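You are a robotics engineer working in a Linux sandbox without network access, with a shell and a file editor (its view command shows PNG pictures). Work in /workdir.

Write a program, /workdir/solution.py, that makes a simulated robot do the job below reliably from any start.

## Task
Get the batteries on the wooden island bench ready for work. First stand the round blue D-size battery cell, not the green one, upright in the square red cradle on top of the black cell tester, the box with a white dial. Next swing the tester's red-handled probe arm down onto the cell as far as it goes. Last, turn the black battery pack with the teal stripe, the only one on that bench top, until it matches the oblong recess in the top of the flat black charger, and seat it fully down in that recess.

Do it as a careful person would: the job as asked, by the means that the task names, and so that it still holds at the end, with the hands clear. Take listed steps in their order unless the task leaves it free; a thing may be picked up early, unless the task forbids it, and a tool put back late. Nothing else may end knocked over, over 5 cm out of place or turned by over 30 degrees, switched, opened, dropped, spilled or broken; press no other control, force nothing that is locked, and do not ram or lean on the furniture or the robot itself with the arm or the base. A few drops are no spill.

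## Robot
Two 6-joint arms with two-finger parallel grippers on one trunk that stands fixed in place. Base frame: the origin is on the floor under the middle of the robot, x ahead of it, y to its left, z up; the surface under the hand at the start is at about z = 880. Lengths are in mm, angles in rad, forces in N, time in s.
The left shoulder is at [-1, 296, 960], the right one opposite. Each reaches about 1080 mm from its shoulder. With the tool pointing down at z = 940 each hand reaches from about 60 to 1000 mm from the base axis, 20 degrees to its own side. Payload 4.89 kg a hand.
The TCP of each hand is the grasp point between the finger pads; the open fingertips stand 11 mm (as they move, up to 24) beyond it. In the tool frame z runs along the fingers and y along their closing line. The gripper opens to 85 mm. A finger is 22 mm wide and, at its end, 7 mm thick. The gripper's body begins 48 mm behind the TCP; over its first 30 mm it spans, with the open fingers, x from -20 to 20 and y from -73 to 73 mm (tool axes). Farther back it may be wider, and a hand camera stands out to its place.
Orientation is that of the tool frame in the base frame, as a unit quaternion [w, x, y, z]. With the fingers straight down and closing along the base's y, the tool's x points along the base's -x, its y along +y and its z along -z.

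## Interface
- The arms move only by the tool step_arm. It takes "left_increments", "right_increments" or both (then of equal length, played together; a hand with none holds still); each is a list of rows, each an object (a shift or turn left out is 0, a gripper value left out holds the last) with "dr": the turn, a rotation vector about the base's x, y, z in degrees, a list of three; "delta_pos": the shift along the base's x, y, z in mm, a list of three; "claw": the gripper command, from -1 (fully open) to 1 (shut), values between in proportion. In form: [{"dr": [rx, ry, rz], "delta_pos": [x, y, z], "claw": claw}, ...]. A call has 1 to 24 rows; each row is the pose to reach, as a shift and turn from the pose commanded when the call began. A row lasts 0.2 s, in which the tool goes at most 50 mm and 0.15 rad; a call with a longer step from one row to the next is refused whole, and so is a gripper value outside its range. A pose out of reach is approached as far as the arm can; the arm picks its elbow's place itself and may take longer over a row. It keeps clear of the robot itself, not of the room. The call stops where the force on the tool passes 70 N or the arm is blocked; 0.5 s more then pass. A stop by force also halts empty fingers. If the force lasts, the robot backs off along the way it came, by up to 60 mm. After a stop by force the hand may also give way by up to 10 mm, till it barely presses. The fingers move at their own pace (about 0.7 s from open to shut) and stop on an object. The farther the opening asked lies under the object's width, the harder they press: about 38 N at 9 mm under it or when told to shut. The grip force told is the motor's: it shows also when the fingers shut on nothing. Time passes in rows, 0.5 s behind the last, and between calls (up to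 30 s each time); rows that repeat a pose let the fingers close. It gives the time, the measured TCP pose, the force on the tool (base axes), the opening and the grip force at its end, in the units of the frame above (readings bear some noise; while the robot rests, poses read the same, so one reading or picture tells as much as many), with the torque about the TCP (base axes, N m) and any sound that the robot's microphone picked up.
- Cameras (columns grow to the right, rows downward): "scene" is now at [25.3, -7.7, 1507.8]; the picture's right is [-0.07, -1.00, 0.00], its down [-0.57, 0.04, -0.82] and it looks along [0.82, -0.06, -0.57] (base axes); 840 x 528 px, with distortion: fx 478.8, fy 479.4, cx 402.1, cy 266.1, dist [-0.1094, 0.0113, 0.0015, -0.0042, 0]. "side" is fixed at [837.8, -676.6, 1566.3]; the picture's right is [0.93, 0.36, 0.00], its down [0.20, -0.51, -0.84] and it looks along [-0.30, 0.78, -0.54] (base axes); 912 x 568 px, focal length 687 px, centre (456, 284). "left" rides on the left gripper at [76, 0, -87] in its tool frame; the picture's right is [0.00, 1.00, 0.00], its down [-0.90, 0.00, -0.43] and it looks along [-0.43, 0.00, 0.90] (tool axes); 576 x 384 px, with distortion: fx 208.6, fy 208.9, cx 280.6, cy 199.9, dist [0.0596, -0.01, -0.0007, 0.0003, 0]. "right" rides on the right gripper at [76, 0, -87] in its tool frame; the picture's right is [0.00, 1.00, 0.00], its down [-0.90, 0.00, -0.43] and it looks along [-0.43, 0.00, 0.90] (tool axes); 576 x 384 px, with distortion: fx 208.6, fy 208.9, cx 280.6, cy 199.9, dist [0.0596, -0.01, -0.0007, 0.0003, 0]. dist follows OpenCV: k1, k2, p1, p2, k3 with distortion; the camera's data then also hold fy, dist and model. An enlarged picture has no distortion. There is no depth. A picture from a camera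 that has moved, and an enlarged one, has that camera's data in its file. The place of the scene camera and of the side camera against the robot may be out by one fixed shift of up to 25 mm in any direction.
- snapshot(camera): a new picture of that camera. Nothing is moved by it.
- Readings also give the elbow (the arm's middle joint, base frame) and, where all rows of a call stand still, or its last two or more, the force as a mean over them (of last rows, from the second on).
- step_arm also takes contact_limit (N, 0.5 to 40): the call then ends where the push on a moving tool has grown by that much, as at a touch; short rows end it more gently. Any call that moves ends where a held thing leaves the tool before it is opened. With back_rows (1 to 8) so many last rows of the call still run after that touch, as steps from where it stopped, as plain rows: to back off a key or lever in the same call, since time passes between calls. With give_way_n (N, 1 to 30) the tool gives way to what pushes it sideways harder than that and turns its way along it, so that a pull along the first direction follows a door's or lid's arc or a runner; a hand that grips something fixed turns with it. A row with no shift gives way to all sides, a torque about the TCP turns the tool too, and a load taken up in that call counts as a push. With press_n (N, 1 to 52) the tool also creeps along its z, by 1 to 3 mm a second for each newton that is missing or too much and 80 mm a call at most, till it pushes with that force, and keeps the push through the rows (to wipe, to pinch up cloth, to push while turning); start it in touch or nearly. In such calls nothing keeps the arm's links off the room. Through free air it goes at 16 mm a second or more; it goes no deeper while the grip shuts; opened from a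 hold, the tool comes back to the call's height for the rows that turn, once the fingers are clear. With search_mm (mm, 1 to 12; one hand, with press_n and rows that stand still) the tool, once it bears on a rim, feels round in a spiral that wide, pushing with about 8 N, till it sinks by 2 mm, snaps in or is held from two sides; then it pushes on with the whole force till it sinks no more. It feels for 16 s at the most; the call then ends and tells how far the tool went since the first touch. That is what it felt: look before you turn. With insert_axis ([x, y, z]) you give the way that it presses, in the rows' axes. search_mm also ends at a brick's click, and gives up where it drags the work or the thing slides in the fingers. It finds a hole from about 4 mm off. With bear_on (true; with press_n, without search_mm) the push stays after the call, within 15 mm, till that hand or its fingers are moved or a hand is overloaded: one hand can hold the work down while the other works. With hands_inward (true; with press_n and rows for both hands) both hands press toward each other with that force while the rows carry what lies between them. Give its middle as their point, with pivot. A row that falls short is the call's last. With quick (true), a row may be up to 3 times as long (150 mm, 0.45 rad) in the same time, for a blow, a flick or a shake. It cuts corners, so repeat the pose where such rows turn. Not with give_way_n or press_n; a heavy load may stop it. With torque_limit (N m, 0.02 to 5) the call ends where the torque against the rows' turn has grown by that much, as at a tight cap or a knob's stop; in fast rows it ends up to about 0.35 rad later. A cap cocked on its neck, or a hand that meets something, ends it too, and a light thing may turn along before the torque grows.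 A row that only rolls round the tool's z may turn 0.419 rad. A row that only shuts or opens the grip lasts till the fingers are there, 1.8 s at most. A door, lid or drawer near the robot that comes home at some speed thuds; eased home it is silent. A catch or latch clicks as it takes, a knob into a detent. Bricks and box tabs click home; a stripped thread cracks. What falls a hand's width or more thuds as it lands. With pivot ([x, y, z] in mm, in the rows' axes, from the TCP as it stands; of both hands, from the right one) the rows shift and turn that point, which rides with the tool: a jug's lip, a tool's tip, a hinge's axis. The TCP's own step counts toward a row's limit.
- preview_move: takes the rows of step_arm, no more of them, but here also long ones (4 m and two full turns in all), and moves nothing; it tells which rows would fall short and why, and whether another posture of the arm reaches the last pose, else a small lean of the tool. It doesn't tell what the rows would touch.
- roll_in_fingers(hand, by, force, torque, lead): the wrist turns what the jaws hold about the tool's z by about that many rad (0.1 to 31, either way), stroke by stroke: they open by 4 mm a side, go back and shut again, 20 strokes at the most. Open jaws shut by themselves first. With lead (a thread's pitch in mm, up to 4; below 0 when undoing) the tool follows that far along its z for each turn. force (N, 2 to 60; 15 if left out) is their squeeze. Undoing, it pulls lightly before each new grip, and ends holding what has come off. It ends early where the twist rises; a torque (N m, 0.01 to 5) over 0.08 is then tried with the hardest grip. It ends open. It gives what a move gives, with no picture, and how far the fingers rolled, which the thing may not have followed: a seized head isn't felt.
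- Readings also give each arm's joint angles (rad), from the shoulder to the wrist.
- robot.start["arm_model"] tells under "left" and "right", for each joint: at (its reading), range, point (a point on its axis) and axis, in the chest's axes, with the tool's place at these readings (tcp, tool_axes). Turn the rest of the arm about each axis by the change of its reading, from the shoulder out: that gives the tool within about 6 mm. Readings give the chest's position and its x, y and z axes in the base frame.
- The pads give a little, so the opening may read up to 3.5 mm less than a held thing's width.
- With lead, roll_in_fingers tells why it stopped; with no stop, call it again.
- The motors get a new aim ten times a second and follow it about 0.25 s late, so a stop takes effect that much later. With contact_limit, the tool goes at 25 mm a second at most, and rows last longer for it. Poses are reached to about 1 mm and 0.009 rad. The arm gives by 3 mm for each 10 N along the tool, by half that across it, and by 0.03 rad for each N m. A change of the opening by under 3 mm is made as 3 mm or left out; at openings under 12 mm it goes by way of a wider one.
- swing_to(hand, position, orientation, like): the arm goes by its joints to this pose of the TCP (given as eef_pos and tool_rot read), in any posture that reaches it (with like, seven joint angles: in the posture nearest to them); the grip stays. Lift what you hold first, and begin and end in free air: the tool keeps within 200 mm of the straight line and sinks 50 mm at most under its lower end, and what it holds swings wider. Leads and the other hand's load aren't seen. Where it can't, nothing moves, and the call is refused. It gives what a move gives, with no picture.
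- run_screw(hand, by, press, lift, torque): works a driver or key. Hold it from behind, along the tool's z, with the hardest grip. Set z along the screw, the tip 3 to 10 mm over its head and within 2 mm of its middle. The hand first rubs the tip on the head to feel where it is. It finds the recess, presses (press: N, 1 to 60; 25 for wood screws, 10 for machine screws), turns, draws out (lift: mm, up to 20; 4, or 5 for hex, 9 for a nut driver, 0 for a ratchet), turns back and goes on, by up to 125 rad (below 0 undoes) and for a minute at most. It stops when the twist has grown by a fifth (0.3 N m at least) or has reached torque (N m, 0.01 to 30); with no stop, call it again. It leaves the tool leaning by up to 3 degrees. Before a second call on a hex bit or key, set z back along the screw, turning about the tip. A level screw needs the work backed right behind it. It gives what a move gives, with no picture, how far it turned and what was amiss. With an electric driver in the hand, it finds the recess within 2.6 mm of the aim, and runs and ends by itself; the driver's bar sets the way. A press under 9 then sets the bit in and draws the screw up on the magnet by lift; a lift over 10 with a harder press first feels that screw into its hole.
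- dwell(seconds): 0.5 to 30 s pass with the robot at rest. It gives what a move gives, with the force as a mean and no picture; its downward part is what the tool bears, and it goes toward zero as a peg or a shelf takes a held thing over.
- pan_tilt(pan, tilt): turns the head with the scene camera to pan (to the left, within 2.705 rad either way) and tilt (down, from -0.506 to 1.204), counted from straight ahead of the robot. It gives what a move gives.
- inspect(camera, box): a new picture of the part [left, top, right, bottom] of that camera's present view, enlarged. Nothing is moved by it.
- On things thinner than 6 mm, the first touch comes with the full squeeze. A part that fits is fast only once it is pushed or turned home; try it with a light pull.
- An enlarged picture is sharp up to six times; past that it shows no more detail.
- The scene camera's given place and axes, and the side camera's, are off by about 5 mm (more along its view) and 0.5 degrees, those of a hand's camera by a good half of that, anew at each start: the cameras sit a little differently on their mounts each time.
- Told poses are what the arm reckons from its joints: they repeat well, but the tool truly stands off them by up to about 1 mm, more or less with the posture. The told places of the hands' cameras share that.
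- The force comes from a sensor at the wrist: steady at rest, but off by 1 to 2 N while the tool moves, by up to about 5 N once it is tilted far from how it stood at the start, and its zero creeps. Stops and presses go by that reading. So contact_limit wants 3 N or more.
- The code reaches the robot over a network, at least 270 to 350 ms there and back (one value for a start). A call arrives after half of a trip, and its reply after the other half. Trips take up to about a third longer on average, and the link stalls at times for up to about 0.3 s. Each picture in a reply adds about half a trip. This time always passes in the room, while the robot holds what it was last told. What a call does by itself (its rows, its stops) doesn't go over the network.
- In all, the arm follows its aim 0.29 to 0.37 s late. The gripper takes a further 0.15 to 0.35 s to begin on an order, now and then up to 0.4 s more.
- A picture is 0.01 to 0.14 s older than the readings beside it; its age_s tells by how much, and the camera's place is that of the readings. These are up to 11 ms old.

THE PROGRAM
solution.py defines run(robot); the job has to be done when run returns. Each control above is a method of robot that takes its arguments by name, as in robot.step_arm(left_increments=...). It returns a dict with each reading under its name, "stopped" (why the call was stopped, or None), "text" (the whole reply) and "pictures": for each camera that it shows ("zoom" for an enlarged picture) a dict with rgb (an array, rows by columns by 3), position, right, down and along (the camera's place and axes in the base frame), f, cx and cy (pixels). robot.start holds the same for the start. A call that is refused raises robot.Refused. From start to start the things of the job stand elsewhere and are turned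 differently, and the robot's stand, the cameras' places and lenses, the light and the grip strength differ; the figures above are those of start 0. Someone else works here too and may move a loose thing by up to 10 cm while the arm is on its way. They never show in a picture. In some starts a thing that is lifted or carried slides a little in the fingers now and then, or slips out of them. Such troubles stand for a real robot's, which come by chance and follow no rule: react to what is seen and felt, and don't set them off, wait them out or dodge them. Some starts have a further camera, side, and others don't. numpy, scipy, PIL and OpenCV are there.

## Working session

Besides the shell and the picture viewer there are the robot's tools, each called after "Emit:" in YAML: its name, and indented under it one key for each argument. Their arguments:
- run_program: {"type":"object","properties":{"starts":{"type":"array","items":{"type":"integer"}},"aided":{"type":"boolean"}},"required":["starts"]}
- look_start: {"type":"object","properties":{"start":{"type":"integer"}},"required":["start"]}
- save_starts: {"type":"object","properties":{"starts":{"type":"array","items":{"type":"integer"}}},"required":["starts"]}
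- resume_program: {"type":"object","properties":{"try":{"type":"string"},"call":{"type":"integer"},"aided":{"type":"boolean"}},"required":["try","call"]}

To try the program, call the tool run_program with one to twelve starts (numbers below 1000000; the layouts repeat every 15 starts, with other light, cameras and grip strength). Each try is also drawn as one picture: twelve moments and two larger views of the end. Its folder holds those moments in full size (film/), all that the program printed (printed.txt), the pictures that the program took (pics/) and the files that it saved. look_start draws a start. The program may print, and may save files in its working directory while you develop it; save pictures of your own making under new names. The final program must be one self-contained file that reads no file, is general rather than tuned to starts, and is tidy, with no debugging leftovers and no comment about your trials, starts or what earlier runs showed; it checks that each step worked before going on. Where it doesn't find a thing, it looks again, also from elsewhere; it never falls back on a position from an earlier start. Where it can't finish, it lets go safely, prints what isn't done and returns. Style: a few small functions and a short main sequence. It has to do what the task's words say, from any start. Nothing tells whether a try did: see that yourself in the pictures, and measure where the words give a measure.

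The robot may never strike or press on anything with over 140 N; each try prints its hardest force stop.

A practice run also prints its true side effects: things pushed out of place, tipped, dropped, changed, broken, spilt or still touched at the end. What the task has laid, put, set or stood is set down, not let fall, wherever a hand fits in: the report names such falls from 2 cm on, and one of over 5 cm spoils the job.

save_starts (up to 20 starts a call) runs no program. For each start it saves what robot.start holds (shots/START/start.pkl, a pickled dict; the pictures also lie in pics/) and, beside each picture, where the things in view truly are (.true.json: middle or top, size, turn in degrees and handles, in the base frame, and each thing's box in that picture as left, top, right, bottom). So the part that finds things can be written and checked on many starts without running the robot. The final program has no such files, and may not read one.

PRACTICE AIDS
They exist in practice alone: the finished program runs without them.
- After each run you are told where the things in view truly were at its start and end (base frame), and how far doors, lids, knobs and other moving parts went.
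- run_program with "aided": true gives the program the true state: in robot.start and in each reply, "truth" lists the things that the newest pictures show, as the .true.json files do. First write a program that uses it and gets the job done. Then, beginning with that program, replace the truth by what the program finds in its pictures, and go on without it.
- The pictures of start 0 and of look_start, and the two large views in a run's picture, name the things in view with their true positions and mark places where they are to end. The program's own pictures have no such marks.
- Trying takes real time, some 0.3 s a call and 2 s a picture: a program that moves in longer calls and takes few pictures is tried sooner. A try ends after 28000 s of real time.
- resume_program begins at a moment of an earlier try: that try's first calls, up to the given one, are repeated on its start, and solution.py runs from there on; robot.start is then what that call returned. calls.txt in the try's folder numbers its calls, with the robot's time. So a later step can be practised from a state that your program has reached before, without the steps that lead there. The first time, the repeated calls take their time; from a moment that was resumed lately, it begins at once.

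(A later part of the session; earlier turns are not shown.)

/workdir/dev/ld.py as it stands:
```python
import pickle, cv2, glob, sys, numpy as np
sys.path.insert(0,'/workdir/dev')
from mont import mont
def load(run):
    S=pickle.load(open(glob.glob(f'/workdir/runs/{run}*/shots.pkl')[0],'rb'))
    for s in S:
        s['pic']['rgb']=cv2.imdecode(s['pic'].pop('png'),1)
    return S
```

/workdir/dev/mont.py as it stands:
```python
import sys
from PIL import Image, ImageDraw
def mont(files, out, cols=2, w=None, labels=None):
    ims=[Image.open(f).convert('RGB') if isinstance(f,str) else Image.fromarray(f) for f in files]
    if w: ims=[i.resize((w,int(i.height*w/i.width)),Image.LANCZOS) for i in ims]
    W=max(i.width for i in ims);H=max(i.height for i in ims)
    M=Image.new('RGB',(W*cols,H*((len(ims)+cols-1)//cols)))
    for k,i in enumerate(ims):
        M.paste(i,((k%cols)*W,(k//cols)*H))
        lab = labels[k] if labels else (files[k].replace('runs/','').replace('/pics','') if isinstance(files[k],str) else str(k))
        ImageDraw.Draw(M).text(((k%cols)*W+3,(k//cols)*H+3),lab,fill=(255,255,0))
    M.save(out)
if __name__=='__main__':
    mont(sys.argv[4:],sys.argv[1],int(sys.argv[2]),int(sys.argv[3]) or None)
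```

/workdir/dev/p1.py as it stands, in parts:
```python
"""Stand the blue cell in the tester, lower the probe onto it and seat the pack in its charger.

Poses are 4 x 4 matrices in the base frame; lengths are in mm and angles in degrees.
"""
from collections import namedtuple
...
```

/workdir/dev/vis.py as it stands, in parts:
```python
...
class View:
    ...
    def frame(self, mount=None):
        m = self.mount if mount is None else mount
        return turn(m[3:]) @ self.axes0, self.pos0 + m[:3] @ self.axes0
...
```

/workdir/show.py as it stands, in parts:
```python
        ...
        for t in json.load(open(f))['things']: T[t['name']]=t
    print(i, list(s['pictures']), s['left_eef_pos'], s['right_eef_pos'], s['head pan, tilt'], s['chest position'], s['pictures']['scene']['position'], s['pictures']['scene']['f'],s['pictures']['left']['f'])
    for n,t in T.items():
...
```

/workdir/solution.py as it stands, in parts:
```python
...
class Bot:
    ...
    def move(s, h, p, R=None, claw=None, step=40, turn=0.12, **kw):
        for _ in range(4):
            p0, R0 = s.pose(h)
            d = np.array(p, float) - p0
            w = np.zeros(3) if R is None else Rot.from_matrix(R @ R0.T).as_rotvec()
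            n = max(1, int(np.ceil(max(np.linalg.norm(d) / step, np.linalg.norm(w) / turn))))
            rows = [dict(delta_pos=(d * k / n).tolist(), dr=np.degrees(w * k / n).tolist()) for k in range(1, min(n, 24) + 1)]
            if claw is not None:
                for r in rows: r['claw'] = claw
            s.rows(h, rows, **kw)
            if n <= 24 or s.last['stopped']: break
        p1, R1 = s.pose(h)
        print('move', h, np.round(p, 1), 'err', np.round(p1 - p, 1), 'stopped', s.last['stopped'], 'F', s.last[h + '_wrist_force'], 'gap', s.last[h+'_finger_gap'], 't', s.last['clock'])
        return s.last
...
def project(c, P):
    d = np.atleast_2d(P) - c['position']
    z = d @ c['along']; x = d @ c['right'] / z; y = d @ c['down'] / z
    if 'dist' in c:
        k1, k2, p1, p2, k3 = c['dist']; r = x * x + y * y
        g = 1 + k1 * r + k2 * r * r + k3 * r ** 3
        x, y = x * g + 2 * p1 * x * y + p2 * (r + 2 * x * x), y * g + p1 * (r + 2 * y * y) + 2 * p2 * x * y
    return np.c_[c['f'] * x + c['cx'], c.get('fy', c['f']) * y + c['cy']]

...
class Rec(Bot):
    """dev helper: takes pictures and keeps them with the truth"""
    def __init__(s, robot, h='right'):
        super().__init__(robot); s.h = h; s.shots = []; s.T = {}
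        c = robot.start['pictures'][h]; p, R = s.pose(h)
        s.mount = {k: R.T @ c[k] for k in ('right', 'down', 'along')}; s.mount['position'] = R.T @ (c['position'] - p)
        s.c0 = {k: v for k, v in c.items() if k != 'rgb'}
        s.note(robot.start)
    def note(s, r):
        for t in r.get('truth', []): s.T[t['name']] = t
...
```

View /tmp/a.png

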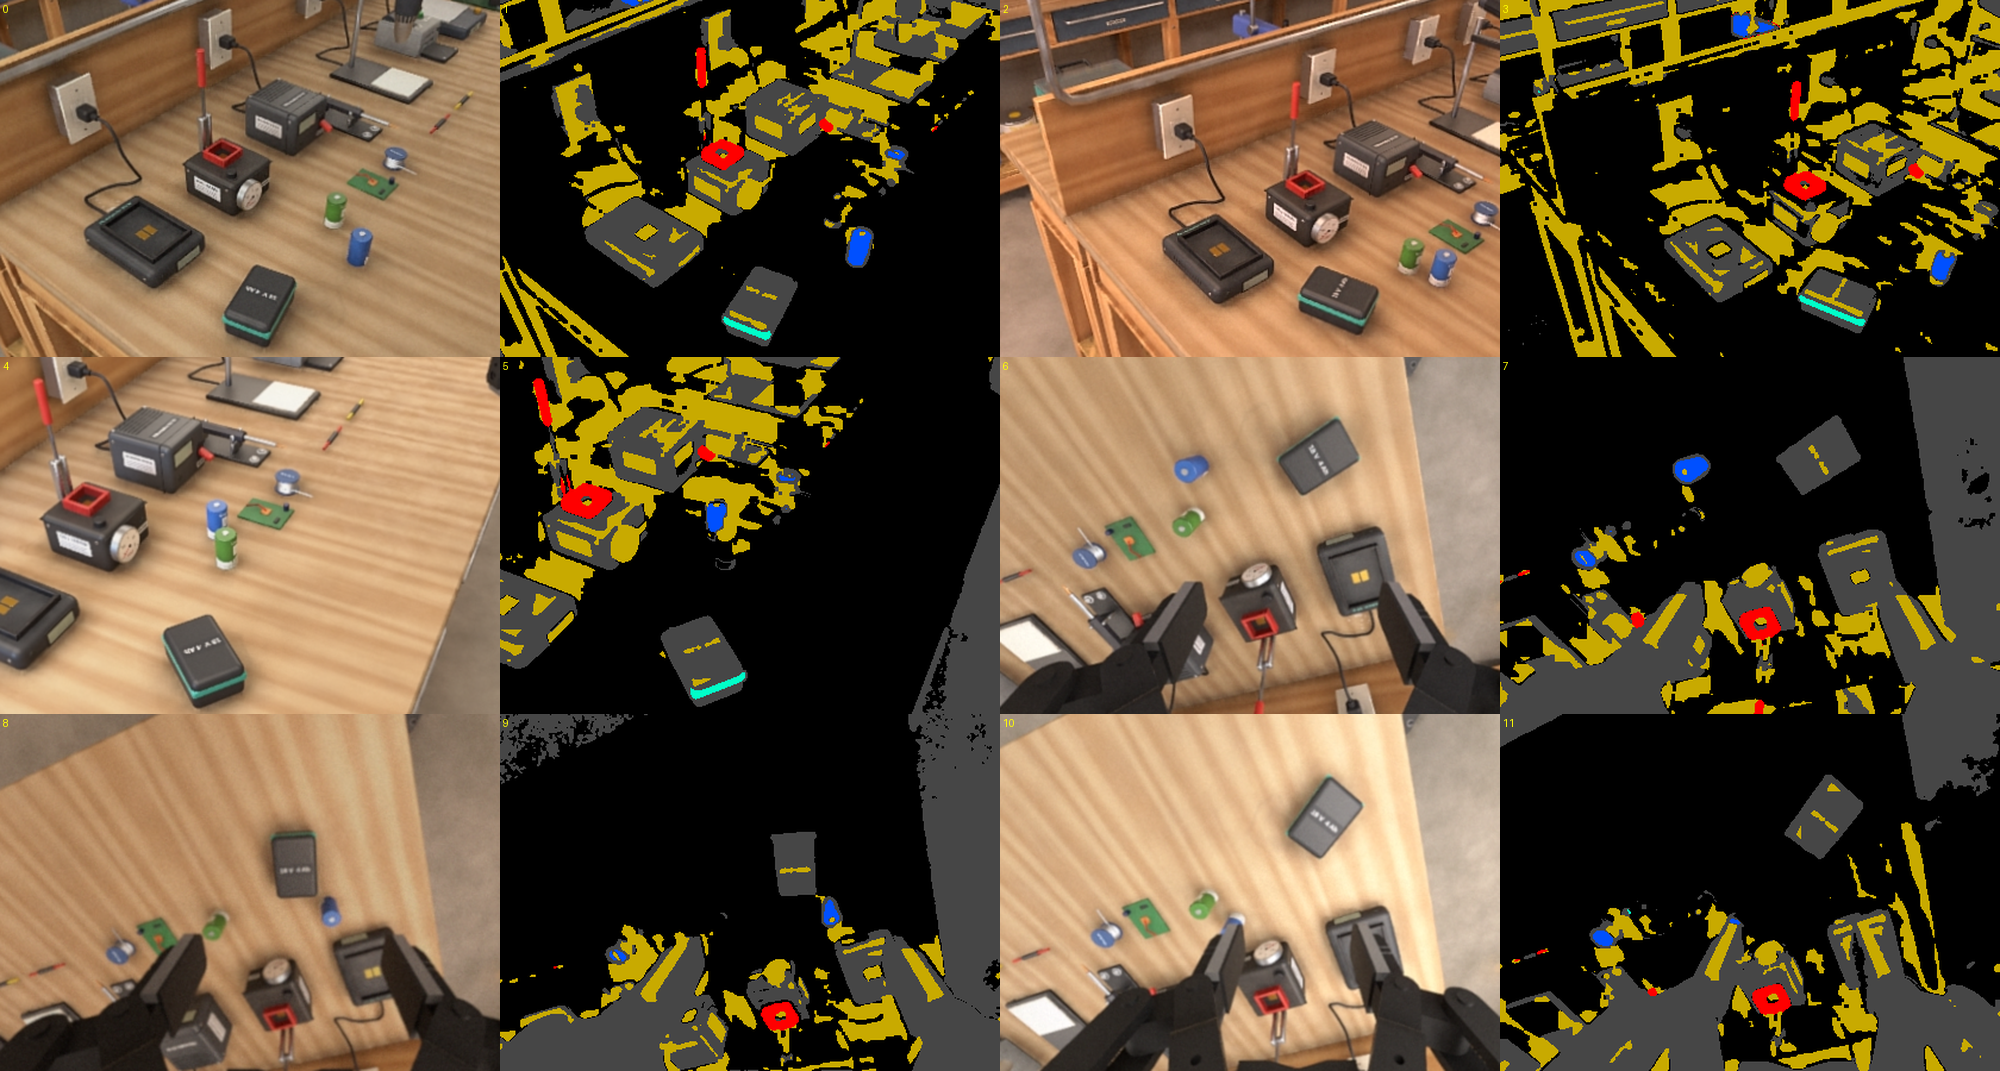

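```bash
cd /workdir; cat > dev/sol.py <<'E'
"""Stand the blue cell in the tester, lower the probe onto it and seat the pack in its charger.

Poses are 4 x 4 matrices in the base frame; lengths are in mm and angles in degrees.
"""
from collections import namedtuple

import cv2
import numpy as np
from numpy.linalg import inv, norm
from scipy.ndimage import map_coordinates, maximum_filter1d
from scipy.optimize import least_squares
from scipy.spatial.transform import Rotation

BENCH = 880                          # height of the bench top
ARM_AXIS = np.array([60, -420])      # the upright axis about which the right arm swings
OPEN = 85                            # widest gap between the fingers


class Mishap(Exception):
    """Something went wrong that another attempt may put right."""


class Failure(Exception):
    """The job cannot go on."""


# ---------------------------------------------------------------- geometry

def shift(x, y, z):
    pose = np.eye(4)
    pose[:3, 3] = x, y, z
    return pose


def turn(x, y, z):
    pose = np.eye(4)
    pose[:3, :3] = cv2.Rodrigues(np.radians([x, y, z]))[0]
    return pose


def nudge(by):
    return shift(*by[:3]) @ turn(*by[3:])


def place(pose):
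    return pose[:3, 3]


def rotation(pose):
    return Rotation.from_matrix(pose[:3, :3]).as_rotvec(degrees=True)


def apply(pose, points):
    return points @ pose[:3, :3].T + place(pose)


def leaning(angle):
    """The tool pointing down and leaning towards x, with its camera behind it."""
    return turn(0, 180 - angle, 0)


def outward(point):
    """An upright frame at a point whose x leads away from the arm's axis."""
    x, y = point[:2] - ARM_AXIS
    return shift(*point) @ turn(0, 0, np.degrees(np.arctan2(y, x)))


def facing_out(pose):
    """Of the two poses of an oblong thing, the one whose x leads away from the arm."""
    return pose if pose[:3, 0] @ outward(place(pose))[:3, 0] > 0 else pose @ turn(0, 0, 180)


# ---------------------------------------------------------------- what the things look like

def block(x, y, low, high):
    return np.array([(a, b, z) for a in (-x, x) for b in (-y, y) for z in (low, high)], float)


def rod(radius, low, high):
    angles = np.linspace(0, 2 * np.pi, 32, endpoint=False)
    return np.array([(radius * np.cos(a), radius * np.sin(a), z) for a in angles for z in (low, high)])


def stances(heights, yaws, pitch=0):
    return [shift(0, 0, BENCH + height) @ turn(0, 0, yaw) @ turn(0, pitch, 0) for height in heights for yaw in yaws]


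# A part is a convex shape of one colour; a flat one shows only from the side that it faces.
Part = namedtuple("Part", "colour points faces", defaults=[None])
# A thing is sought by its first part, in the given stances, confirmed by its signs and measured by all its parts.
Thing = namedtuple("Thing", "name parts signs stances width height", defaults=[None, None])

HINGE = shift(41, 0, 62)             # the probe's hinge, from the floor of the cradle
HANDLE = Part("red", rod(6.25, 64, 125))
CELL_BODY = Part("blue", np.vstack([rod(16.7, -28.5, 26.5), rod(15, -30, 28)]))
STRIPE = [Part("teal", apply(turn(0, 0, yaw), block(0, half, 3.5, 13) + (out, 0, 0)), turn(0, 0, yaw)[:3, 0])
          for yaw, out, half in ((0, 53.3, 34.7), (90, 34.7, 53.3), (180, 53.3, 34.7), (270, 34.7, 53.3))]

CRADLE = Thing("the tester's cradle", [Part("red", block(25.5, 25.5, 1.2, 15.5))],
               [[Part("red", apply(HINGE, HANDLE.points))]], stances([75], range(0, 360, 5)))
RECESS = Thing("the charger's recess", [Part("gold", block(11, 14.5, 0.2, 0.3))],
               [[Part("black", block(60, 45, 0, 1))]], stances([40], range(0, 180, 10)))
CELL = Thing("the blue cell", [CELL_BODY, Part("steel", rod(4.7, 29.5, 30), (0, 0, 1))],
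             [[CELL_BODY]], stances([30, 70, 105], [0]), 33, 60)
PACK = Thing("the battery pack", [Part("white", block(3.1, 22.8, 27, 27.1))] + STRIPE,
             [[Part("black", block(48, 30, 25, 26))], STRIPE], stances([26, 66], range(0, 180, 5)), 70, 52)

HUES = {"red": (335, 14, 0.33, 60), "blue": (195, 265, 0.15, 30),        # first and last hue, least saturation
        "teal": (125, 190, 0.2, 45), "wood": (14, 70, 0.2, 70)}          # and least brightness
MARKS = {"gold": (36, 5, 70), "white": (5, 9, 45)}    # bright on dark: greatest width, gap bridged, least contrast
TINTS = {"red": (1, -2, 1), "blue": (-1, 0, 1), "teal": (-1, 2, -1), "gold": (2, 0, -1), "steel": (1, 0, -1)}

# How far a pose may be off along and about its own axes.
ROUGH, FLAT, LOOSE, GRIPPED = (15, 15, 0, 0, 0, 6), (5, 5, 0, 0, 0, 3), (5, 5, 5, 3, 3, 3), (3, 2, 8, 1, 2, 1)
NUDGES = np.random.default_rng(0).normal(size=(3000, 6))


# ---------------------------------------------------------------- seeing

def camera_pose(picture):
    pose = np.eye(4)
    pose[:3] = np.transpose([picture[key] for key in ("right", "down", "along", "position")])
    return pose


class View:
    """An undistorted picture of the surroundings of a target point, with its camera's pose."""

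    def __init__(self, picture, target, correction=np.eye(4)):
        self.rgb = cv2.GaussianBlur(picture["rgb"].astype(np.float32), (0, 0), 0.7)
        self.focal, self.centre = picture["f"], np.array([picture["cx"], picture["cy"]])
        self.camera = camera_pose(picture) @ correction
        self.scale = self.focal / apply(inv(self.camera), target)[2]
        self.masks = {}

    def project(self, points):
        seen = apply(inv(self.camera), points)
        return self.centre + self.focal * seen[..., :2] / seen[..., 2:]

    def on_level(self, pixel, height):
        ray = self.camera[:3, :3] @ np.append(pixel - self.centre, self.focal)
        return place(self.camera) + ray * (height - self.camera[2, 3]) / ray[2]

    def mask(self, colour):
        if colour not in self.masks:
            hue, saturation, value = cv2.split(cv2.cvtColor(self.rgb, cv2.COLOR_RGB2HSV))
            if colour in HUES:
                first, last, palest, darkest = HUES[colour]
                found = ((hue - first) % 360 < (last - first) % 360) & (saturation > palest) & (value > darkest)
            elif colour in MARKS:
                width, gap, contrast = MARKS[colour]
                wide, near, bridge = (np.ones((int(size * self.scale + 1) | 1,) * 2) for size in (width, 4, gap))
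                above = cv2.morphologyEx(self.tint("gold"), cv2.MORPH_TOPHAT, wide)
                found = above > np.maximum(cv2.dilate(above, near) / 2, contrast)
                found = cv2.morphologyEx(found.astype(np.uint8), cv2.MORPH_CLOSE, bridge)
            else:
                found = (saturation < 0.3) & (value < 190) | (value < 60)
            self.masks[colour] = found.astype(np.uint8)
        return self.masks[colour]

    def tint(self, colour):
        """A grey picture that is bright where the colour is."""
        if colour in TINTS:
            return self.rgb @ np.float32(TINTS[colour])
        return cv2.GaussianBlur(self.mask(colour) * np.float32(100), (0, 0), 1)

    def showing(self, parts, pose):
        eye = apply(inv(pose), place(self.camera))
        return [part for part in parts
                if part.faces is None or np.dot(part.faces, eye - part.points[0]) > 0.2 * norm(eye)]

    def outline(self, part, pose):
        """The corners of a part's outline, in the thing's frame and in the picture."""
        pixels = self.project(apply(pose, part.points)).astype(np.float32)
        corners = cv2.convexHull(pixels, returnPoints=False)[:, 0]
        return part.points[corners], pixels[corners]

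    def cover(self, parts, pose):
        """The share of some like-coloured parts that does show that colour."""
        inside = np.zeros(self.rgb.shape[:2], np.uint8)
        for part in self.showing(parts, pose):
            cv2.fillConvexPoly(inside, np.rint(self.outline(part, pose)[1]).astype(np.int32), 1)
        return cv2.mean(self.mask(parts[0].colour), inside)[0]

    def profiles(self, part, pose, steps):
        """Points along a part's outline, their normals and how its tint drops at steps along each normal."""
        corners, pixels = self.outline(part, pose)
        sides = np.roll(pixels, -1, axis=0) - pixels
        lengths = norm(sides, axis=1)
        index = np.interp(np.arange(0.5, lengths.sum() - 0.5, self.scale),
                          np.append(0, lengths.cumsum()), np.arange(len(sides) + 1))
        side, share = index.astype(int), index[:, None] % 1
        points = corners[side] * (1 - share) + np.roll(corners, -1, axis=0)[side] * share
        normals = sides[side] @ [[0, -1], [1, 0]] / lengths[side, None]
        lines = self.project(apply(pose, points))[:, None] + steps[:, None] * normals[:, None]
        level = map_coordinates(self.tint(part.colour), [lines[..., 1], lines[..., 0]], order=1, cval=np.nan)
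        return points, normals, np.nan_to_num(level[:, :-6] - level[:, 6:])

    def edges(self, parts, pose, slack, within):
        """Match outlines to colour edges: all together by trying nudges, then each point by itself."""
        far = int(2 * (2 * max(slack) + within) * self.scale) + 6
        steps = np.arange(-far, far + 1) / 2
        profiles = [self.profiles(part, pose, steps) for part in self.showing(parts, pose)]
        points, normals, drop = map(np.concatenate, zip(*profiles))
        steps, pixels = steps[3:-3], self.project(apply(pose, points))
        slopes = [((self.project(apply(pose @ nudge(unit), points)) - pixels) * normals).sum(axis=1)
                  for unit in np.eye(6)]
        offsets = (NUDGES * slack @ slopes).clip(steps[0], steps[-1])
        votes = maximum_filter1d(drop.clip(15, 45), int(2 * within * self.scale) | 1)
        votes = votes[np.arange(len(points)), np.rint(2 * (offsets - steps[0])).astype(int)].sum(axis=1)
        expected = offsets[np.argmax(votes - 100 * (NUDGES ** 2).sum(axis=1))]
        near = abs(steps - expected[:, None]) <= within * self.scale + 0.5
        peaks = drop * (near & (drop >= maximum_filter1d(drop, 3)))
        pixels += steps[peaks.argmax(axis=1), None] * normals
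        hit = peaks.max(axis=1) > 25
        return points[hit], normals[hit], pixels[hit], hit.mean()


def middle(polygon):
    moments = cv2.moments(polygon)
    return np.array([moments["m10"], moments["m01"]]) / max(moments["m00"], 1e-6)


def match(view, thing, patch, stance):
    """Slide a stance under a coloured patch of the picture; gives how well it explains the patch, and the pose."""
    part = thing.parts[0]
    level = apply(stance, part.points.mean(axis=0))[2]
    target = view.on_level(middle(patch), level)
    if target[0] < 100 or norm(target[:2]) > 1100:
        return 0, stance
    pose = shift(*target[:2], 0) @ stance
    pose = shift(*target - view.on_level(middle(view.outline(part, pose)[1]), level)) @ pose
    outline = view.outline(part, pose)[1]
    shared = cv2.intersectConvexConvex(patch, outline)[0]
    score = shared / (cv2.contourArea(patch) + cv2.contourArea(outline) - shared)
    for sign in thing.signs:
        score *= view.cover(sign, pose) if score > 0.2 else 0
    return score, pose


def spot(view, thing):
    """Rough poses of a thing in a picture, the likeliest first."""
    found = []
    for contour in cv2.findContours(view.mask(thing.parts[0].colour), cv2.RETR_LIST, cv2.CHAIN_APPROX_SIMPLE)[0]:
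        patch = cv2.convexHull(contour).astype(np.float32)
        if 60 < cv2.contourArea(patch) / view.scale ** 2 < 8000:
            found.append(max((match(view, thing, patch, stance) for stance in thing.stances), key=lambda m: m[0]))
    return [pose for score, pose in sorted(found, key=lambda m: -m[0])[:3] if score > 0.15]


def fit(views, parts, pose, slack, mount_slack=0):
    """Adjust a pose, and the camera's mount if that has slack, till the parts' outlines lie on colour edges.

    Gives the share of the outlines that met an edge, the pose and the mount's correction.
    """
    def posed(view, change):
        camera = view.camera @ nudge(change[6:] * mount_slack)
        return view.camera @ inv(camera) @ pose @ nudge(change[:6] * slack)

    def misfit(change, edges, limit):
        gaps = [((view.project(apply(posed(view, change), points)) - pixels) * normals).sum(axis=1) / view.scale
                for view, (points, normals, pixels, _) in zip(views, edges)]
        return np.append(limit * np.tanh(np.concatenate(gaps) / limit), 1.5 * change)

    change = np.zeros(12)
    for search, within in ((1, 2.5), (0.3, 1.5), (0, 1.5), (0, 1)):
        edges = [view.edges(parts, posed(view, change), np.multiply(search, slack), within) for view in views]
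        change = least_squares(misfit, change, args=(edges, within), ftol=1e-4).x
    met = np.mean([share for *_, share in edges])
    return met, pose @ nudge(change[:6] * slack), nudge(change[6:] * mount_slack)


def recognise(view, parts, guesses, slack, least):
    """The best of some guesses, refined, or None if none has the right outline and colour."""
    fits = [fit([view], parts, guess, slack)[:2] for guess in guesses]
    fits = [(met, pose) for met, pose in fits if met >= least and view.cover(parts[:1], pose) > 0.25]
    return max(fits, key=lambda f: f[0])[1] if fits else None


# ---------------------------------------------------------------- the robot

class Worker:
    """The right arm with its hand camera, and the head."""

    def __init__(self, robot):
        self.robot, self.reply = robot, robot.start
        self.lens = robot.start["pictures"]["right"]
        self.mount = inv(self.pose) @ camera_pose(self.lens)
        self.correction = np.eye(4)
        self.last_seen = {}

    @property
    def pose(self):
        pose = shift(*self.reply["right_eef_pos"])
        pose[:3, :3] = Rotation.from_quat(np.roll(self.reply["right_tool_rot"], -1)).as_matrix()
        return pose

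    def follow(self, poses, **options):
        """Pass through closely spaced poses; tells whether a touch ended the move."""
        for first in range(0, len(poses), 24):
            start = self.pose
            rows = [{"delta_pos": (place(pose) - place(start)).tolist(), "dr": rotation(pose @ inv(start)).tolist()}
                    for pose in poses[first:first + 24]]
            self.reply = self.robot.step_arm(right_increments=rows, **options)
            if self.reply["stopped"]:
                if "as much as was asked" in self.reply["stopped"]:
                    return True
                raise Mishap(self.reply["stopped"])
        if norm(place(self.pose) - place(poses[-1])) > 10:
            raise Mishap("a place is out of reach")
        return False

    def move(self, goal, step=45, **options):
        """Go straight to a pose, turning by way of the wrist's middle position."""
        neutral = outward(place(goal)) @ leaning(0)
        neutral[:3, 3] = 0
        start, end = (np.append(place(pose), rotation(pose @ inv(neutral))) for pose in (self.pose, goal))
        count = int(max(norm(end[:3] - start[:3]) / step, norm(end[3:] - start[3:]) / 7)) + 1
        return self.follow([nudge(by) @ neutral for by in np.linspace(start, end, count + 1)[1:]], **options)

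    def rise(self, height):
        if self.pose[2, 3] < height - 5:
            self.move(shift(0, 0, height - self.pose[2, 3]) @ self.pose)

    def grip(self, gap):
        self.reply = self.robot.step_arm(right_increments=[{"claw": 1 - 2 * gap / OPEN}])

    def holds(self, thing):
        return abs(self.reply["right_finger_gap"] - thing.width + 1) < 3 and self.reply["right_finger_force"] > 10

    def clear_left_arm(self):
        way = np.subtract((380, 330, 1300), self.reply["left_eef_pos"])
        shares = np.linspace(0, 1, int(norm(way) / 45) + 2)[1:]
        self.reply = self.robot.step_arm(left_increments=[{"delta_pos": (way * share).tolist()} for share in shares])

    def look(self, target, radius):
        """An enlarged picture from the hand of what lies within a radius of the target."""
        seen = apply(inv(self.pose @ self.mount), target)
        size = np.array(self.lens["rgb"].shape[1::-1])
        half = size / 2 * np.clip(2 * radius * self.lens["f"] / seen[2] / size[1], 1 / 6, 1)
        pixel = self.lens["f"] * seen[:2] / seen[2] + (self.lens["cx"], self.lens["cy"])
        pixel = pixel.clip(half, size - half)
        reply = self.robot.inspect(camera="right", box=[int(edge) for edge in (*pixel - half, *pixel + half)])
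        return View(reply["pictures"]["zoom"], target, self.correction)

    def overlook(self, target):
        """Look at the surroundings of a point from high above the things on the bench."""
        back = max(200, norm(target[:2] - ARM_AXIS) - 700)
        self.rise(BENCH + 170)
        self.move(outward(target) @ shift(-back, 0, BENCH + 300 - target[2]) @ leaning(15))
        return self.look(target, 160)

    def scan(self, pan, tilt):
        """A picture from the head, with the hand out of the way."""
        self.rise(BENCH + 170)
        self.move(shift(380, -380, 1300) @ leaning(0))
        self.reply = self.robot.pan_tilt(pan=pan, tilt=tilt)
        picture = self.robot.inspect(camera="scene", box=[150, 99, 675, 429])["pictures"]["zoom"]
        return View(picture, np.add(picture["position"], np.multiply(picture["along"], 900)))


# ---------------------------------------------------------------- finding and measuring

HEAD_POSES = [(pan, tilt) for tilt in (0.68, 1.0) for pan in (-0.1, -0.6, 0.4)]


def survey(worker):
    """Note from the head roughly where everything is."""
    worker.clear_left_arm()
    view = worker.scan(*HEAD_POSES[0])
    for thing in (CRADLE, RECESS, CELL, PACK):
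        worker.last_seen[thing.name] = spot(view, thing)


def guesses(worker, thing):
    """Where to look for a thing: where it last was, where the head sees it, then all over the bench."""
    yield from worker.last_seen[thing.name]
    for head_pose in HEAD_POSES:
        yield from spot(worker.scan(*head_pose), thing)
    for x, y in ((550, -300), (550, 0), (750, 150), (800, -100), (800, -400)):
        yield shift(x, y, 0) @ thing.stances[0]


def locate(worker, thing):
    """Find a thing with the hand camera; gives its pose and the picture."""
    for guess in guesses(worker, thing):
        view = worker.overlook(place(guess))
        pose = recognise(view, thing.parts, spot(view, thing) + [guess], ROUGH, 0.6)
        if pose is not None:
            worker.last_seen[thing.name] = [pose]
            return pose, view
    raise Failure(f"{thing.name} is nowhere to be seen")


def calibrate(worker):
    """Find how the hand camera sits on its mount, from the charger's contacts seen from several sides."""
    for _ in range(3):
        recess, views = locate(worker, RECESS)[0], []
        for roll, distance, aside in ((0, 200, 0), (-100, 110, 0), (0, 85, 50), (100, 110, 0)):
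            above = outward(place(recess)) @ shift(0, aside, 0) @ leaning(20)
            worker.move(above @ turn(0, 0, roll) @ shift(0, 0, -distance))
            views.append(worker.look(place(recess), 32))
        met, recess, correction = fit(views, RECESS.parts, recess, (8, 8, 3, 0, 0, 4), (4, 4, 5, 0.4, 0.4, 0.4))
        if met > 0.7:
            worker.correction, worker.last_seen[RECESS.name] = correction, [recess]
            return
    raise Failure("the hand camera could not be checked against the charger")


def measure(worker, holder):
    """The exact pose of the cradle or the recess, with x leading to its back."""
    for _ in range(3):
        pose = locate(worker, holder)[0]
        pose = facing_out(pose) if holder is RECESS else pose
        worker.move(pose @ shift(-40, 0, 110) @ leaning(22))
        pose = recognise(worker.look(place(pose), 48), holder.parts, [pose], FLAT, 0.6)
        if pose is not None:
            worker.last_seen[holder.name] = [pose]
            return pose
    raise Failure(f"{holder.name} could not be measured")


def confirm(worker, thing, pose, slack):
    """Measure from close by a thing that should be about at a pose."""
    pose = recognise(worker.look(place(pose), 0.6 * (thing.width + thing.height)), thing.parts, [pose], slack, 0.35)
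    if pose is None:
        raise Mishap(f"{thing.name} is not where it should be")
    worker.last_seen[thing.name] = [pose]
    return pose


# ---------------------------------------------------------------- handling the cell and the pack

def roomiest(view, pose):
    """Turn the pose of a standing cell so that fingers and camera come down over bare wood."""
    sweep = np.array([(x, side * y, z) for x in (-12, 0, 12) for side in (-1, 1)
                      for y, z in ((30, 10), (34, 25), (40, 25), (46, 25), (58, 45), (70, 50))] + [(-103, 0, 45)])

    def crowding(yaw):
        columns, rows = view.project(apply(outward(place(pose)) @ turn(0, 0, yaw), sweep)).T
        return 1 - map_coordinates(view.mask("wood"), [rows, columns], order=0).mean() + abs(yaw - 20) / 1000

    return outward(place(pose)) @ turn(0, 0, min(range(-70, 71, 10), key=crowding))


def pick(worker, thing):
    """Grasp a thing once it keeps still; gives its pose in the tool's frame."""
    pose, view = locate(worker, thing)
    if thing is CELL:
        pose, grasp = roomiest(view, pose), shift(0, 0, 13) @ leaning(22)
    else:
        pose, grasp = facing_out(pose), shift(0, 0, 11) @ leaning(15)
    worker.move(shift(0, 0, 120) @ pose @ grasp)
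    worker.grip(min(thing.width + 23, OPEN))
    for _ in range(4):
        worker.move(shift(0, 0, 55) @ pose @ grasp)
        before, pose = pose, confirm(worker, thing, pose, LOOSE)
        if norm(place(pose) - place(before)) < 3:
            break
    else:
        raise Mishap(f"{thing.name} does not keep still")
    if worker.move(pose @ grasp, contact_limit=6):
        raise Mishap(f"the fingers met something beside {thing.name}")
    before, pose = pose, confirm(worker, thing, pose, LOOSE)
    if norm(place(pose) - place(before)) > 4:
        raise Mishap(f"{thing.name} was moved")
    worker.grip(0)
    return in_hand(worker, thing, inv(worker.pose) @ pose)


def in_hand(worker, thing, held):
    """Check the grip and see how the thing sits in it now."""
    worker.last_seen[thing.name] = [shift(*place(worker.pose)[:2], 0) @ thing.stances[0]]
    if not worker.holds(thing):
        raise Mishap(f"{thing.name} is not in the fingers")
    return inv(worker.pose) @ confirm(worker, thing, worker.pose @ held, GRIPPED)


def route(origin, seat):
    """Poses that take a thing up, round the front of its holder and over its seat."""
    height = max(seat[2, 3], origin[2, 3]) + 40
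    ahead, aside, _ = apply(inv(seat), place(origin))
    front = [seat @ shift(-min(160, abs(aside) / 2 + 40), 0, 0)] if np.hypot(ahead, aside) > 80 else []
    return [shift(0, 0, height - pose[2, 3]) @ pose for pose in [origin] + front + [seat]]


def carry(worker, thing, held, poses):
    for pose in poses:
        worker.move(pose @ inv(held), step=25)
        held = in_hand(worker, thing, held)
    return held


def seated(pose, seat):
    *aside, above = apply(inv(seat), place(pose))
    return norm(aside) < 7 and abs(above) < 4 and pose[:3, 2] @ seat[:3, 2] > np.cos(np.radians(5))


def lower(worker, thing, held, seat):
    """Lower a held thing till it touches; tells whether it went all the way into its seat."""
    for _ in range(2):
        worker.move(shift(0, 0, 30) @ seat @ inv(held))
        touched = worker.move(shift(0, 0, -10) @ seat @ inv(held), contact_limit=12 if thing is PACK else 6)
        held = in_hand(worker, thing, held)
        if touched and seated(worker.pose @ held, seat):
            return True
        held = carry(worker, thing, held, [shift(0, 0, 30) @ worker.pose @ held])
    return False


def release(worker, thing):
    """Open the fingers and draw them back."""
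    worker.grip(min(thing.width + 17, OPEN))
    worker.move(worker.pose @ shift(0, 0, -70))
    worker.grip(OPEN)


def recover(worker, thing):
    """Get the hand empty and clear, setting down first whatever it still holds."""
    try:
        if worker.holds(thing):
            worker.move(shift(0, 0, BENCH + 20 - worker.pose[2, 3]) @ worker.pose, contact_limit=6)
    except Mishap:
        pass
    release(worker, thing)


def transfer(worker, thing, holder):
    """Bring a thing into its holder, starting over after a slip or a miss; gives the holder's pose."""
    floor = measure(worker, holder)
    for _ in range(8):
        seat = floor @ shift(0, 0, thing.height / 2)
        try:
            held = pick(worker, thing)
            origin = worker.pose @ held
            way = route(origin, seat)
            held = carry(worker, thing, held, way)
            if lower(worker, thing, held, seat):
                release(worker, thing)
                if seated(confirm(worker, thing, seat, GRIPPED), seat):
                    return floor
            else:
                lower(worker, thing, carry(worker, thing, held, way[::-1]), origin)
                recover(worker, thing)
                floor = measure(worker, holder)
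        except Mishap as mishap:
            print(f"Starting over: {mishap}")
            recover(worker, thing)
    raise Failure(f"{thing.name} would not go into {holder.name}")


# ---------------------------------------------------------------- the probe

def probe_angle(worker, cradle):
    """How far the probe is swung down from upright."""
    hinge = cradle @ HINGE
    worker.rise(BENCH + 200)
    worker.move(cradle @ shift(-90, 0, 230) @ leaning(35))
    worker.grip(OPEN)
    view = worker.look(apply(hinge, (-35, 0, 45)), 120)
    swung = [hinge @ turn(0, -angle, 0) for angle in range(0, 91, 15)]
    pose = recognise(view, [HANDLE], swung, (1, 1.5, 0.5, 0, 6, 0), 0.5)
    if pose is None:
        raise Failure("the probe's handle is not to be seen")
    return -rotation(inv(hinge) @ pose)[1]


def pushing(cradle, angle):
    """The tool's pose with its shut fingertips on the back of the handle, swung down by an angle."""
    lean, radius = np.interp(angle, (30, 80), (45, 20)), np.interp(angle, (30, 80), (112, 95))
    tips = apply(HINGE @ turn(0, -angle, 0), (6.3, 0, radius))
    return cradle @ shift(*tips) @ leaning(lean) @ shift(-11, 0, -24)


def lower_probe(worker, cradle):
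    """Push the probe down along its arc till it rests on the cell."""
    angle = probe_angle(worker, cradle)
    for _ in range(3):
        behind = min(angle, 85) - 11
        worker.grip(0)
        worker.move(shift(0, 0, 30) @ pushing(cradle, behind))
        worker.move(pushing(cradle, behind), step=15)
        worker.follow([pushing(cradle, swung) for swung in np.arange(behind, 80, 4)])
        touched = worker.follow([pushing(cradle, swung) for swung in range(80, 99, 3)], contact_limit=5)
        worker.rise(worker.pose[2, 3] + 60)
        angle = probe_angle(worker, cradle)
        if touched and angle > 85:
            return
    raise Failure("the probe does not stay down on the cell")


# ---------------------------------------------------------------- the job

def run(robot):
    worker = Worker(robot)
    to_do = ["standing the blue cell in the cradle", "lowering the probe onto it", "seating the pack in the charger"]
    try:
        survey(worker)
        calibrate(worker)
        cradle = transfer(worker, CELL, CRADLE)
        to_do.pop(0)
        lower_probe(worker, cradle)
        to_do.pop(0)
        transfer(worker, PACK, RECESS)
        to_do.pop(0)
    except (Failure, Mishap, robot.Refused) as trouble:
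        print(f"Stopped, as {trouble}. Not done: {'; '.join(to_do)}.")
    worker.rise(BENCH + 220)
E
cat > dev/tail.py <<'E'


# ======== development wrapper
import pickle as _pk, traceback as _tb
_LOG, _SHOTS, _T, _CTX = [], [], {}, []
_W = [None]
def _fmt(p):
    if p is None: return 'None'
    return '(%.1f %.1f %.1f yaw %.1f tilt %.1f)' % (*p[:3, 3], np.degrees(np.arctan2(p[1, 0], p[0, 0])), np.degrees(np.arccos(np.clip(p[2, 2], -1, 1))))
def _log(*a):
    t = _W[0].reply['clock'] if _W[0] else 0
    _LOG.append('%6.1f %s%s' % (t, ' ' * len(_CTX), ' '.join(str(x) for x in a)))
_print = print
def print(*a):
    _log('PRINT', *a); _print('%.0f' % _W[0].reply['clock'], *[str(x)[:150] for x in a])
class _Robot:
    def __init__(s, r):
        s._r = r; s.start = r.start; s.Refused = r.Refused
        for t in r.start.get('truth', []): _T[t['name']] = t
    def __getattr__(s, name):
        f = getattr(s._r, name)
        def call(**kw):
            r = f(**kw)
            for t in r.get('truth', []) or []: _T[t['name']] = t
            if name == 'inspect':
                pic = dict(r['pictures']['zoom']); pic['png'] = cv2.imencode('.png', pic.pop('rgb'))[1]
                w = _W[0]
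                _SHOTS.append(dict(tag='/'.join(_CTX), cam=kw['camera'], pic=pic, pose=w.pose, corr=w.correction, gap=w.reply['right_finger_gap'], T=dict(_T), fits=[]))
            if name == 'step_arm' and (r['stopped'] or 'contact_limit' in kw or 'heard' in r['text']):
                _log('arm', r['stopped'], r['right_eef_pos'], r['right_wrist_force'], r['right_finger_gap'], [l for l in r['text'].split('\n') if 'heard' in l])
            return r
        return call
def _wrap(name):
    f = globals()[name]
    def g(*a, **k):
        th = [x.name.split()[-1] for x in a if isinstance(x, Thing)]
        _CTX.append(name + (':' + th[0] if th else ''))
        try: return f(*a, **k)
        except Exception as e:
            if not getattr(e, '_l', 0): _log('RAISE', _CTX[-1], e); e._l = 1
            raise
        finally: _CTX.pop()
    globals()[name] = g
for _n in 'survey calibrate locate measure pick carry lower release recover transfer probe_angle lower_probe'.split(): _wrap(_n)
_fit = fit
def fit(views, parts, pose, slack, *a):
    out = _fit(views, parts, pose, slack, *a)
    name = {'blue': 'blue d cell', 'white': 'battery pack', 'gold': 'charger dock', 'red': 'cell tester cradle'}[parts[0].colour]
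    err = ''
    if parts[0] is HANDLE: err = 'true %s' % _T.get('cell tester probe', {}).get('now')
    elif name in _T:
        t = _T[name]; err = 'err %s tilt %s' % (np.round(place(out[1]) - t.get('centre', t.get('top')), 1), t.get('tilt'))
    _log('#%d' % (len(_SHOTS) - 1), '/'.join(_CTX[-2:]), parts[0].colour, 'met %.2f cov %.2f' % (out[0], views[-1].cover(parts[:1], out[1])), _fmt(out[1]), 'moved %.1f' % norm(place(out[1]) - place(pose)), err)
    if a: _log('mount', np.round(place(out[2]), 1), np.round(rotation(out[2]), 2))
    _SHOTS[-1]['fits'].append(dict(parts=[tuple(p) for p in parts], guess=pose, slack=slack, met=out[0], pose=out[1]))
    return out
_View = View.__init__
def _vi(s, picture, target, *a):
    _View(s, picture, target, *a); _SHOTS[-1]['target'] = np.array(target)
View.__init__ = _vi
_Worker = Worker.__init__
def _wi(s, r): _W[0] = s; _Worker(s, r)
Worker.__init__ = _wi
_run = run
def run(robot):
    try: _run(_Robot(robot))
    except Exception: _print(_tb.format_exc()[-600:]); _log(_tb.format_exc())
    finally:
        _log('end'); open('log.txt', 'w').write('\n'.join(_LOG) + '\n'); _pk.dump(_SHOTS, open('shots.pkl', 'wb'))
E
cat > dev/build.sh <<'E'
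cd /workdir; cat dev/sol.py dev/tail.py "$@" > solution.py; python -c "import solution"
E
sh dev/build.sh; cat > /tmp/t2.py <<'E'
import sys,time; sys.path.insert(0,'dev')
from ld import *; from sol import *
np.set_printoptions(precision=2,suppress=True,linewidth=200)
RUNS=['004_start9','004_start2','004_start4','004_start6','004_start8','004_start11']
for run in RUNS:
  D=[s for s in load(run) if s['tag']=='dock']
  for idx in ([0,1,2,3,4],[0,1,2,4]):
    t=np.array(D[0]['T']['charger dock']['top']); P=shift(*t)@turn(0,0,45)
    V=[View(D[i]['pic'],t) for i in idx]
    sup,Q,m=fit(V,RECESS.parts,P,(8, 8, 3, 0, 0, 4), (4, 4, 5, 0.4, 0.4, 0.4))
    print(run,place(Q)-t,rotation(Q)[2].round(2),place(m),rotation(m),sup.round(2))
E
python /tmp/t2.py; du -sh runs; df -h /workdir | tail -1
```

```text
004_start9 [0.73 0.05 0.69] 44.95 [2.04 0.37 1.41] [ 0.23  0.11 -0.2 ] 0.95
004_start9 [0.87 0.12 0.33] 44.99 [2.11 0.01 1.41] [ 0.17  0.11 -0.27] 0.95
004_start2 [ 1.42 -0.48  0.65] 44.98 [ 3.12 -3.02 -0.69] [ 0.01  0.   -0.13] 0.95
004_start2 [ 1.44 -0.44  0.53] 44.97 [ 3.08 -3.05 -0.45] [ 0.02  0.01 -0.12] 0.95
004_start4 [-0.73 -0.15 -0.09] 44.98 [ 0.26 -1.87  3.64] [ 0.01  0.02 -0.  ] 0.95
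004_start4 [-1.13 -0.43  1.16] 44.87 [ 0.24 -1.05  2.64] [0.07 0.01 0.11] 0.95
004_start6 [-0.81 -1.78  0.38] 44.91 [-1.22 -0.35  5.04] [-0.07  0.13  0.26] 0.95
004_start6 [-0.96 -2.02  1.16] 44.92 [-1.01 -0.15  3.6 ] [-0.12  0.1   0.21] 0.95
004_start8 [-0.88  0.26 -0.16] 45.01 [ 0.55  3.94 -2.57] [ 0.39 -0.04 -0.03] 0.95
004_start8 [-0.52  0.55 -1.37] 45.06 [ 0.48  3.2  -1.54] [ 0.35 -0.01 -0.1 ] 0.95
004_start11 [0.25 1.47 0.67] 45.1 [-1.03 -2.28  1.34] [ 0.14 -0.07 -0.03] 0.94
004_start11 [0.21 1.38 0.94] 45.08 [-0.93 -2.22  0.78] [ 0.11 -0.09 -0.05] 0.94
352M	runs
/dev/vda        252G  1.9G   80G   3% /
```

Emit:
run_program:
  starts: [45,46,47,48]
  aided: true

```text
start 45: the program ran to its end; ended at 152 s after 94 calls; force stops 0; side effects: none; picture: runs/006_start45/film.png
truly, at the start (base frame, mm): blue d cell middle [610.0, -211.0, 910.0], turned -36.0 degrees; cell tester cradle top [824.0, -25.0, 955.0], turned -45.0 degrees; cell tester probe middle [853.0, 4.0, 1100.0], turned to 0.0 degrees (shut 0.0, open 90.0); battery pack middle [525.0, -97.0, 906.0], turned -172.0 degrees; charger dock top [677.0, 111.0, 920.0], turned -45.0 degrees
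truly, at the end (base frame, mm): blue d cell middle [825.0, -24.0, 985.0], turned -11.0 degrees; cell tester cradle top [824.0, -25.0, 955.0], turned -45.0 degrees; cell tester probe middle [795.0, -54.0, 1019.0], turned to 89.2 degrees (shut 0.0, open 90.0); battery pack middle [676.0, 111.0, 946.0], turned 135.0 degrees; charger dock top [677.0, 111.0, 920.0], turned -45.0 degrees; pack charger middle [682.0, 117.0, 906.0], turned -45.0 degrees; cell test button middle [764.0, -35.0, 962.0], slid to -0.0 (shut 0.0, open 5.0); pack charger cord middle [835.0, 180.0, 919.0]; cell tester middle [812.0, -37.0, 952.0], turned -45.0 degrees; pack charger plug middle [902.0, 209.0, 1010.0], turned -45.0 degrees; green d cell middle [711.0, -208.0, 910.0], turned -45.0 degrees
truly, parts that move: cell tester probe turns from 0 (shut) to 90 (open) degrees: 0 at the start, 0 to 89.4 on the way, 89.2 at the end; cell test button slides from 0 (shut) to 5 (open) mm: -0 at the start, -0 to -0 on the way, -0 at the end; batteries drawer slides from 0 (shut) to 336 (open) mm: 0 at the start, 0 to 0 on the way, 0 at the end; soldering station switch turns from 0 (shut) to 50 (open) degrees: -0 at the start, -0 to -0 on the way, -0 at the end
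43 Starting over: the blue cell is not where it should be

start 46: the program ran to its end; ended at 134 s after 86 calls; force stops 0; side effects: test cell was dropped, not set down; cell tester probe was not taken as far as it goes; picture: runs/006_start46/film.png
truly, at the start (base frame, mm): blue d cell middle [637.0, -228.0, 910.0], turned 40.0 degrees; cell tester cradle top [824.0, -25.0, 955.0], turned -45.0 degrees; cell tester probe middle [853.0, 4.0, 1100.0], turned to 0.0 degrees (shut 0.0, open 90.0); battery pack middle [554.0, 2.0, 906.0], turned 131.0 degrees; charger dock top [677.0, 111.0, 920.0], turned -45.0 degrees
truly, at the end (base frame, mm): blue d cell middle [680.0, -172.0, 897.0], turned 40.0 degrees; cell tester cradle top [824.0, -25.0, 955.0], turned -45.0 degrees; cell tester probe middle [853.0, 4.0, 1100.0], turned to 0.0 degrees (shut 0.0, open 90.0); battery pack middle [554.0, 2.0, 906.0], turned 131.0 degrees; charger dock top [677.0, 111.0, 920.0], turned -45.0 degrees
truly, parts that move: cell tester probe turns from 0 (shut) to 90 (open) degrees: 0 at the start, 0 to 0 on the way, 0 at the end; cell test button slides from 0 (shut) to 5 (open) mm: -0 at the start, -0 to -0 on the way, -0 at the end; batteries drawer slides from 0 (shut) to 336 (open) mm: 0 at the start, 0 to 0 on the way, 0 at the end; soldering station switch turns from 0 (shut) to 50 (open) degrees: -0 at the start, -0 to -0 on the way, -0 at the end
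42 Starting over: the blue cell is not where it should be
66 Starting over: stopped in row 5 (right hand): the held thing left the tool; the commanded pose is now the measured one
88 Starting over: the blue cell is not in the fingers
130 Starting over: a place is out of reach
134 Stopped, as a place is out of reach. Not done: standing the blue cell in the cradle; lowering the probe onto it; seating the pack in the charger.

start 47: the program ran to its end; ended at 211 s after 134 calls; force stops 0; side effects: none; picture: runs/006_start47/film.png
truly, at the start (base frame, mm): blue d cell middle [583.0, -262.0, 910.0], turned 56.0 degrees; cell tester cradle top [788.0, -60.0, 955.0], turned -45.0 degrees; cell tester probe middle [817.0, -31.0, 1100.0], turned to 0.0 degrees (shut 0.0, open 90.0); battery pack middle [486.0, -91.0, 906.0], turned 59.0 degrees; charger dock top [641.0, 76.0, 920.0], turned -45.0 degrees; green d cell middle [675.0, -244.0, 910.0], turned -45.0 degrees
truly, at the end (base frame, mm): blue d cell middle [789.0, -59.0, 985.0], turned 64.0 degrees; cell tester cradle top [788.0, -60.0, 955.0], turned -45.0 degrees; cell tester probe middle [759.0, -89.0, 1019.0], turned to 89.2 degrees (shut 0.0, open 90.0); battery pack middle [517.0, -50.0, 906.0], turned 57.0 degrees; charger dock top [641.0, 76.0, 920.0], turned -45.0 degrees; cell test button middle [728.0, -71.0, 962.0], slid to -0.0 (shut 0.0, open 5.0); pack charger middle [647.0, 81.0, 906.0], turned -45.0 degrees; green d cell middle [675.0, -244.0, 910.0], turned -45.0 degrees; cell tester middle [776.0, -72.0, 952.0], turned -45.0 degrees; pack charger cord middle [799.0, 145.0, 919.0]
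truly, parts that move: cell tester probe turns from 0 (shut) to 90 (open) degrees: 0 at the start, 0 to 89.4 on the way, 89.2 at the end; cell test button slides from 0 (shut) to 5 (open) mm: -0 at the start, -0 to -0 on the way, -0 at the end; soldering station switch turns from 0 (shut) to 50 (open) degrees: -0 at the start, -0 to -0 on the way, -0 at the end
108 Starting over: the battery pack is not where it should be
122 Starting over: the battery pack is not where it should be
136 Starting over: the battery pack is not where it should be
150 Starting over: the battery pack is not where it should be
164 Starting over: the battery pack is not where it should be
178 Starting over: the battery pack is not where it should be
192 Starting over: the battery pack is not where it should be
206 Starting over: the battery pack is not where it should be
210 Stopped, as the battery pack would not go into the charger's recess. Not done: seating the pack in the charger.

start 48: the program ran to its end; ended at 148 s after 93 calls; force stops 0; side effects: none; picture: runs/006_start48/film.png
truly, at the start (base frame, mm): blue d cell middle [744.0, -202.0, 910.0], turned -81.0 degrees; cell tester cradle top [824.0, -95.0, 955.0], turned -45.0 degrees; cell tester probe middle [853.0, -66.0, 1100.0], turned to 0.0 degrees (shut 0.0, open 90.0); battery pack middle [552.0, -161.0, 906.0], turned 21.0 degrees; charger dock top [677.0, 40.0, 920.0], turned -45.0 degrees
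truly, at the end (base frame, mm): blue d cell middle [825.0, -95.0, 985.0], turned -74.0 degrees; cell tester cradle top [824.0, -95.0, 955.0], turned -45.0 degrees; cell tester probe middle [795.0, -124.0, 1019.0], turned to 89.2 degrees (shut 0.0, open 90.0); battery pack middle [675.0, 40.0, 946.0], turned -45.0 degrees; charger dock top [677.0, 40.0, 920.0], turned -45.0 degrees; pack charger middle [682.0, 46.0, 906.0], turned -45.0 degrees; cell test button middle [764.0, -106.0, 962.0], slid to -0.0 (shut 0.0, open 5.0); pack charger cord middle [835.0, 109.0, 919.0]; cell tester middle [812.0, -107.0, 952.0], turned -45.0 degrees; pack charger plug middle [902.0, 138.0, 1010.0], turned -45.0 degrees; green d cell middle [711.0, -279.0, 910.0], turned -45.0 degrees
truly, parts that move: cell tester probe turns from 0 (shut) to 90 (open) degrees: 0 at the start, 0 to 89.4 on the way, 89.2 at the end; cell test button slides from 0 (shut) to 5 (open) mm: -0 at the start, -0 to -0 on the way, -0 at the end; soldering station switch turns from 0 (shut) to 50 (open) degrees: -0 at the start, -0 to -0 on the way, -0 at the end
```

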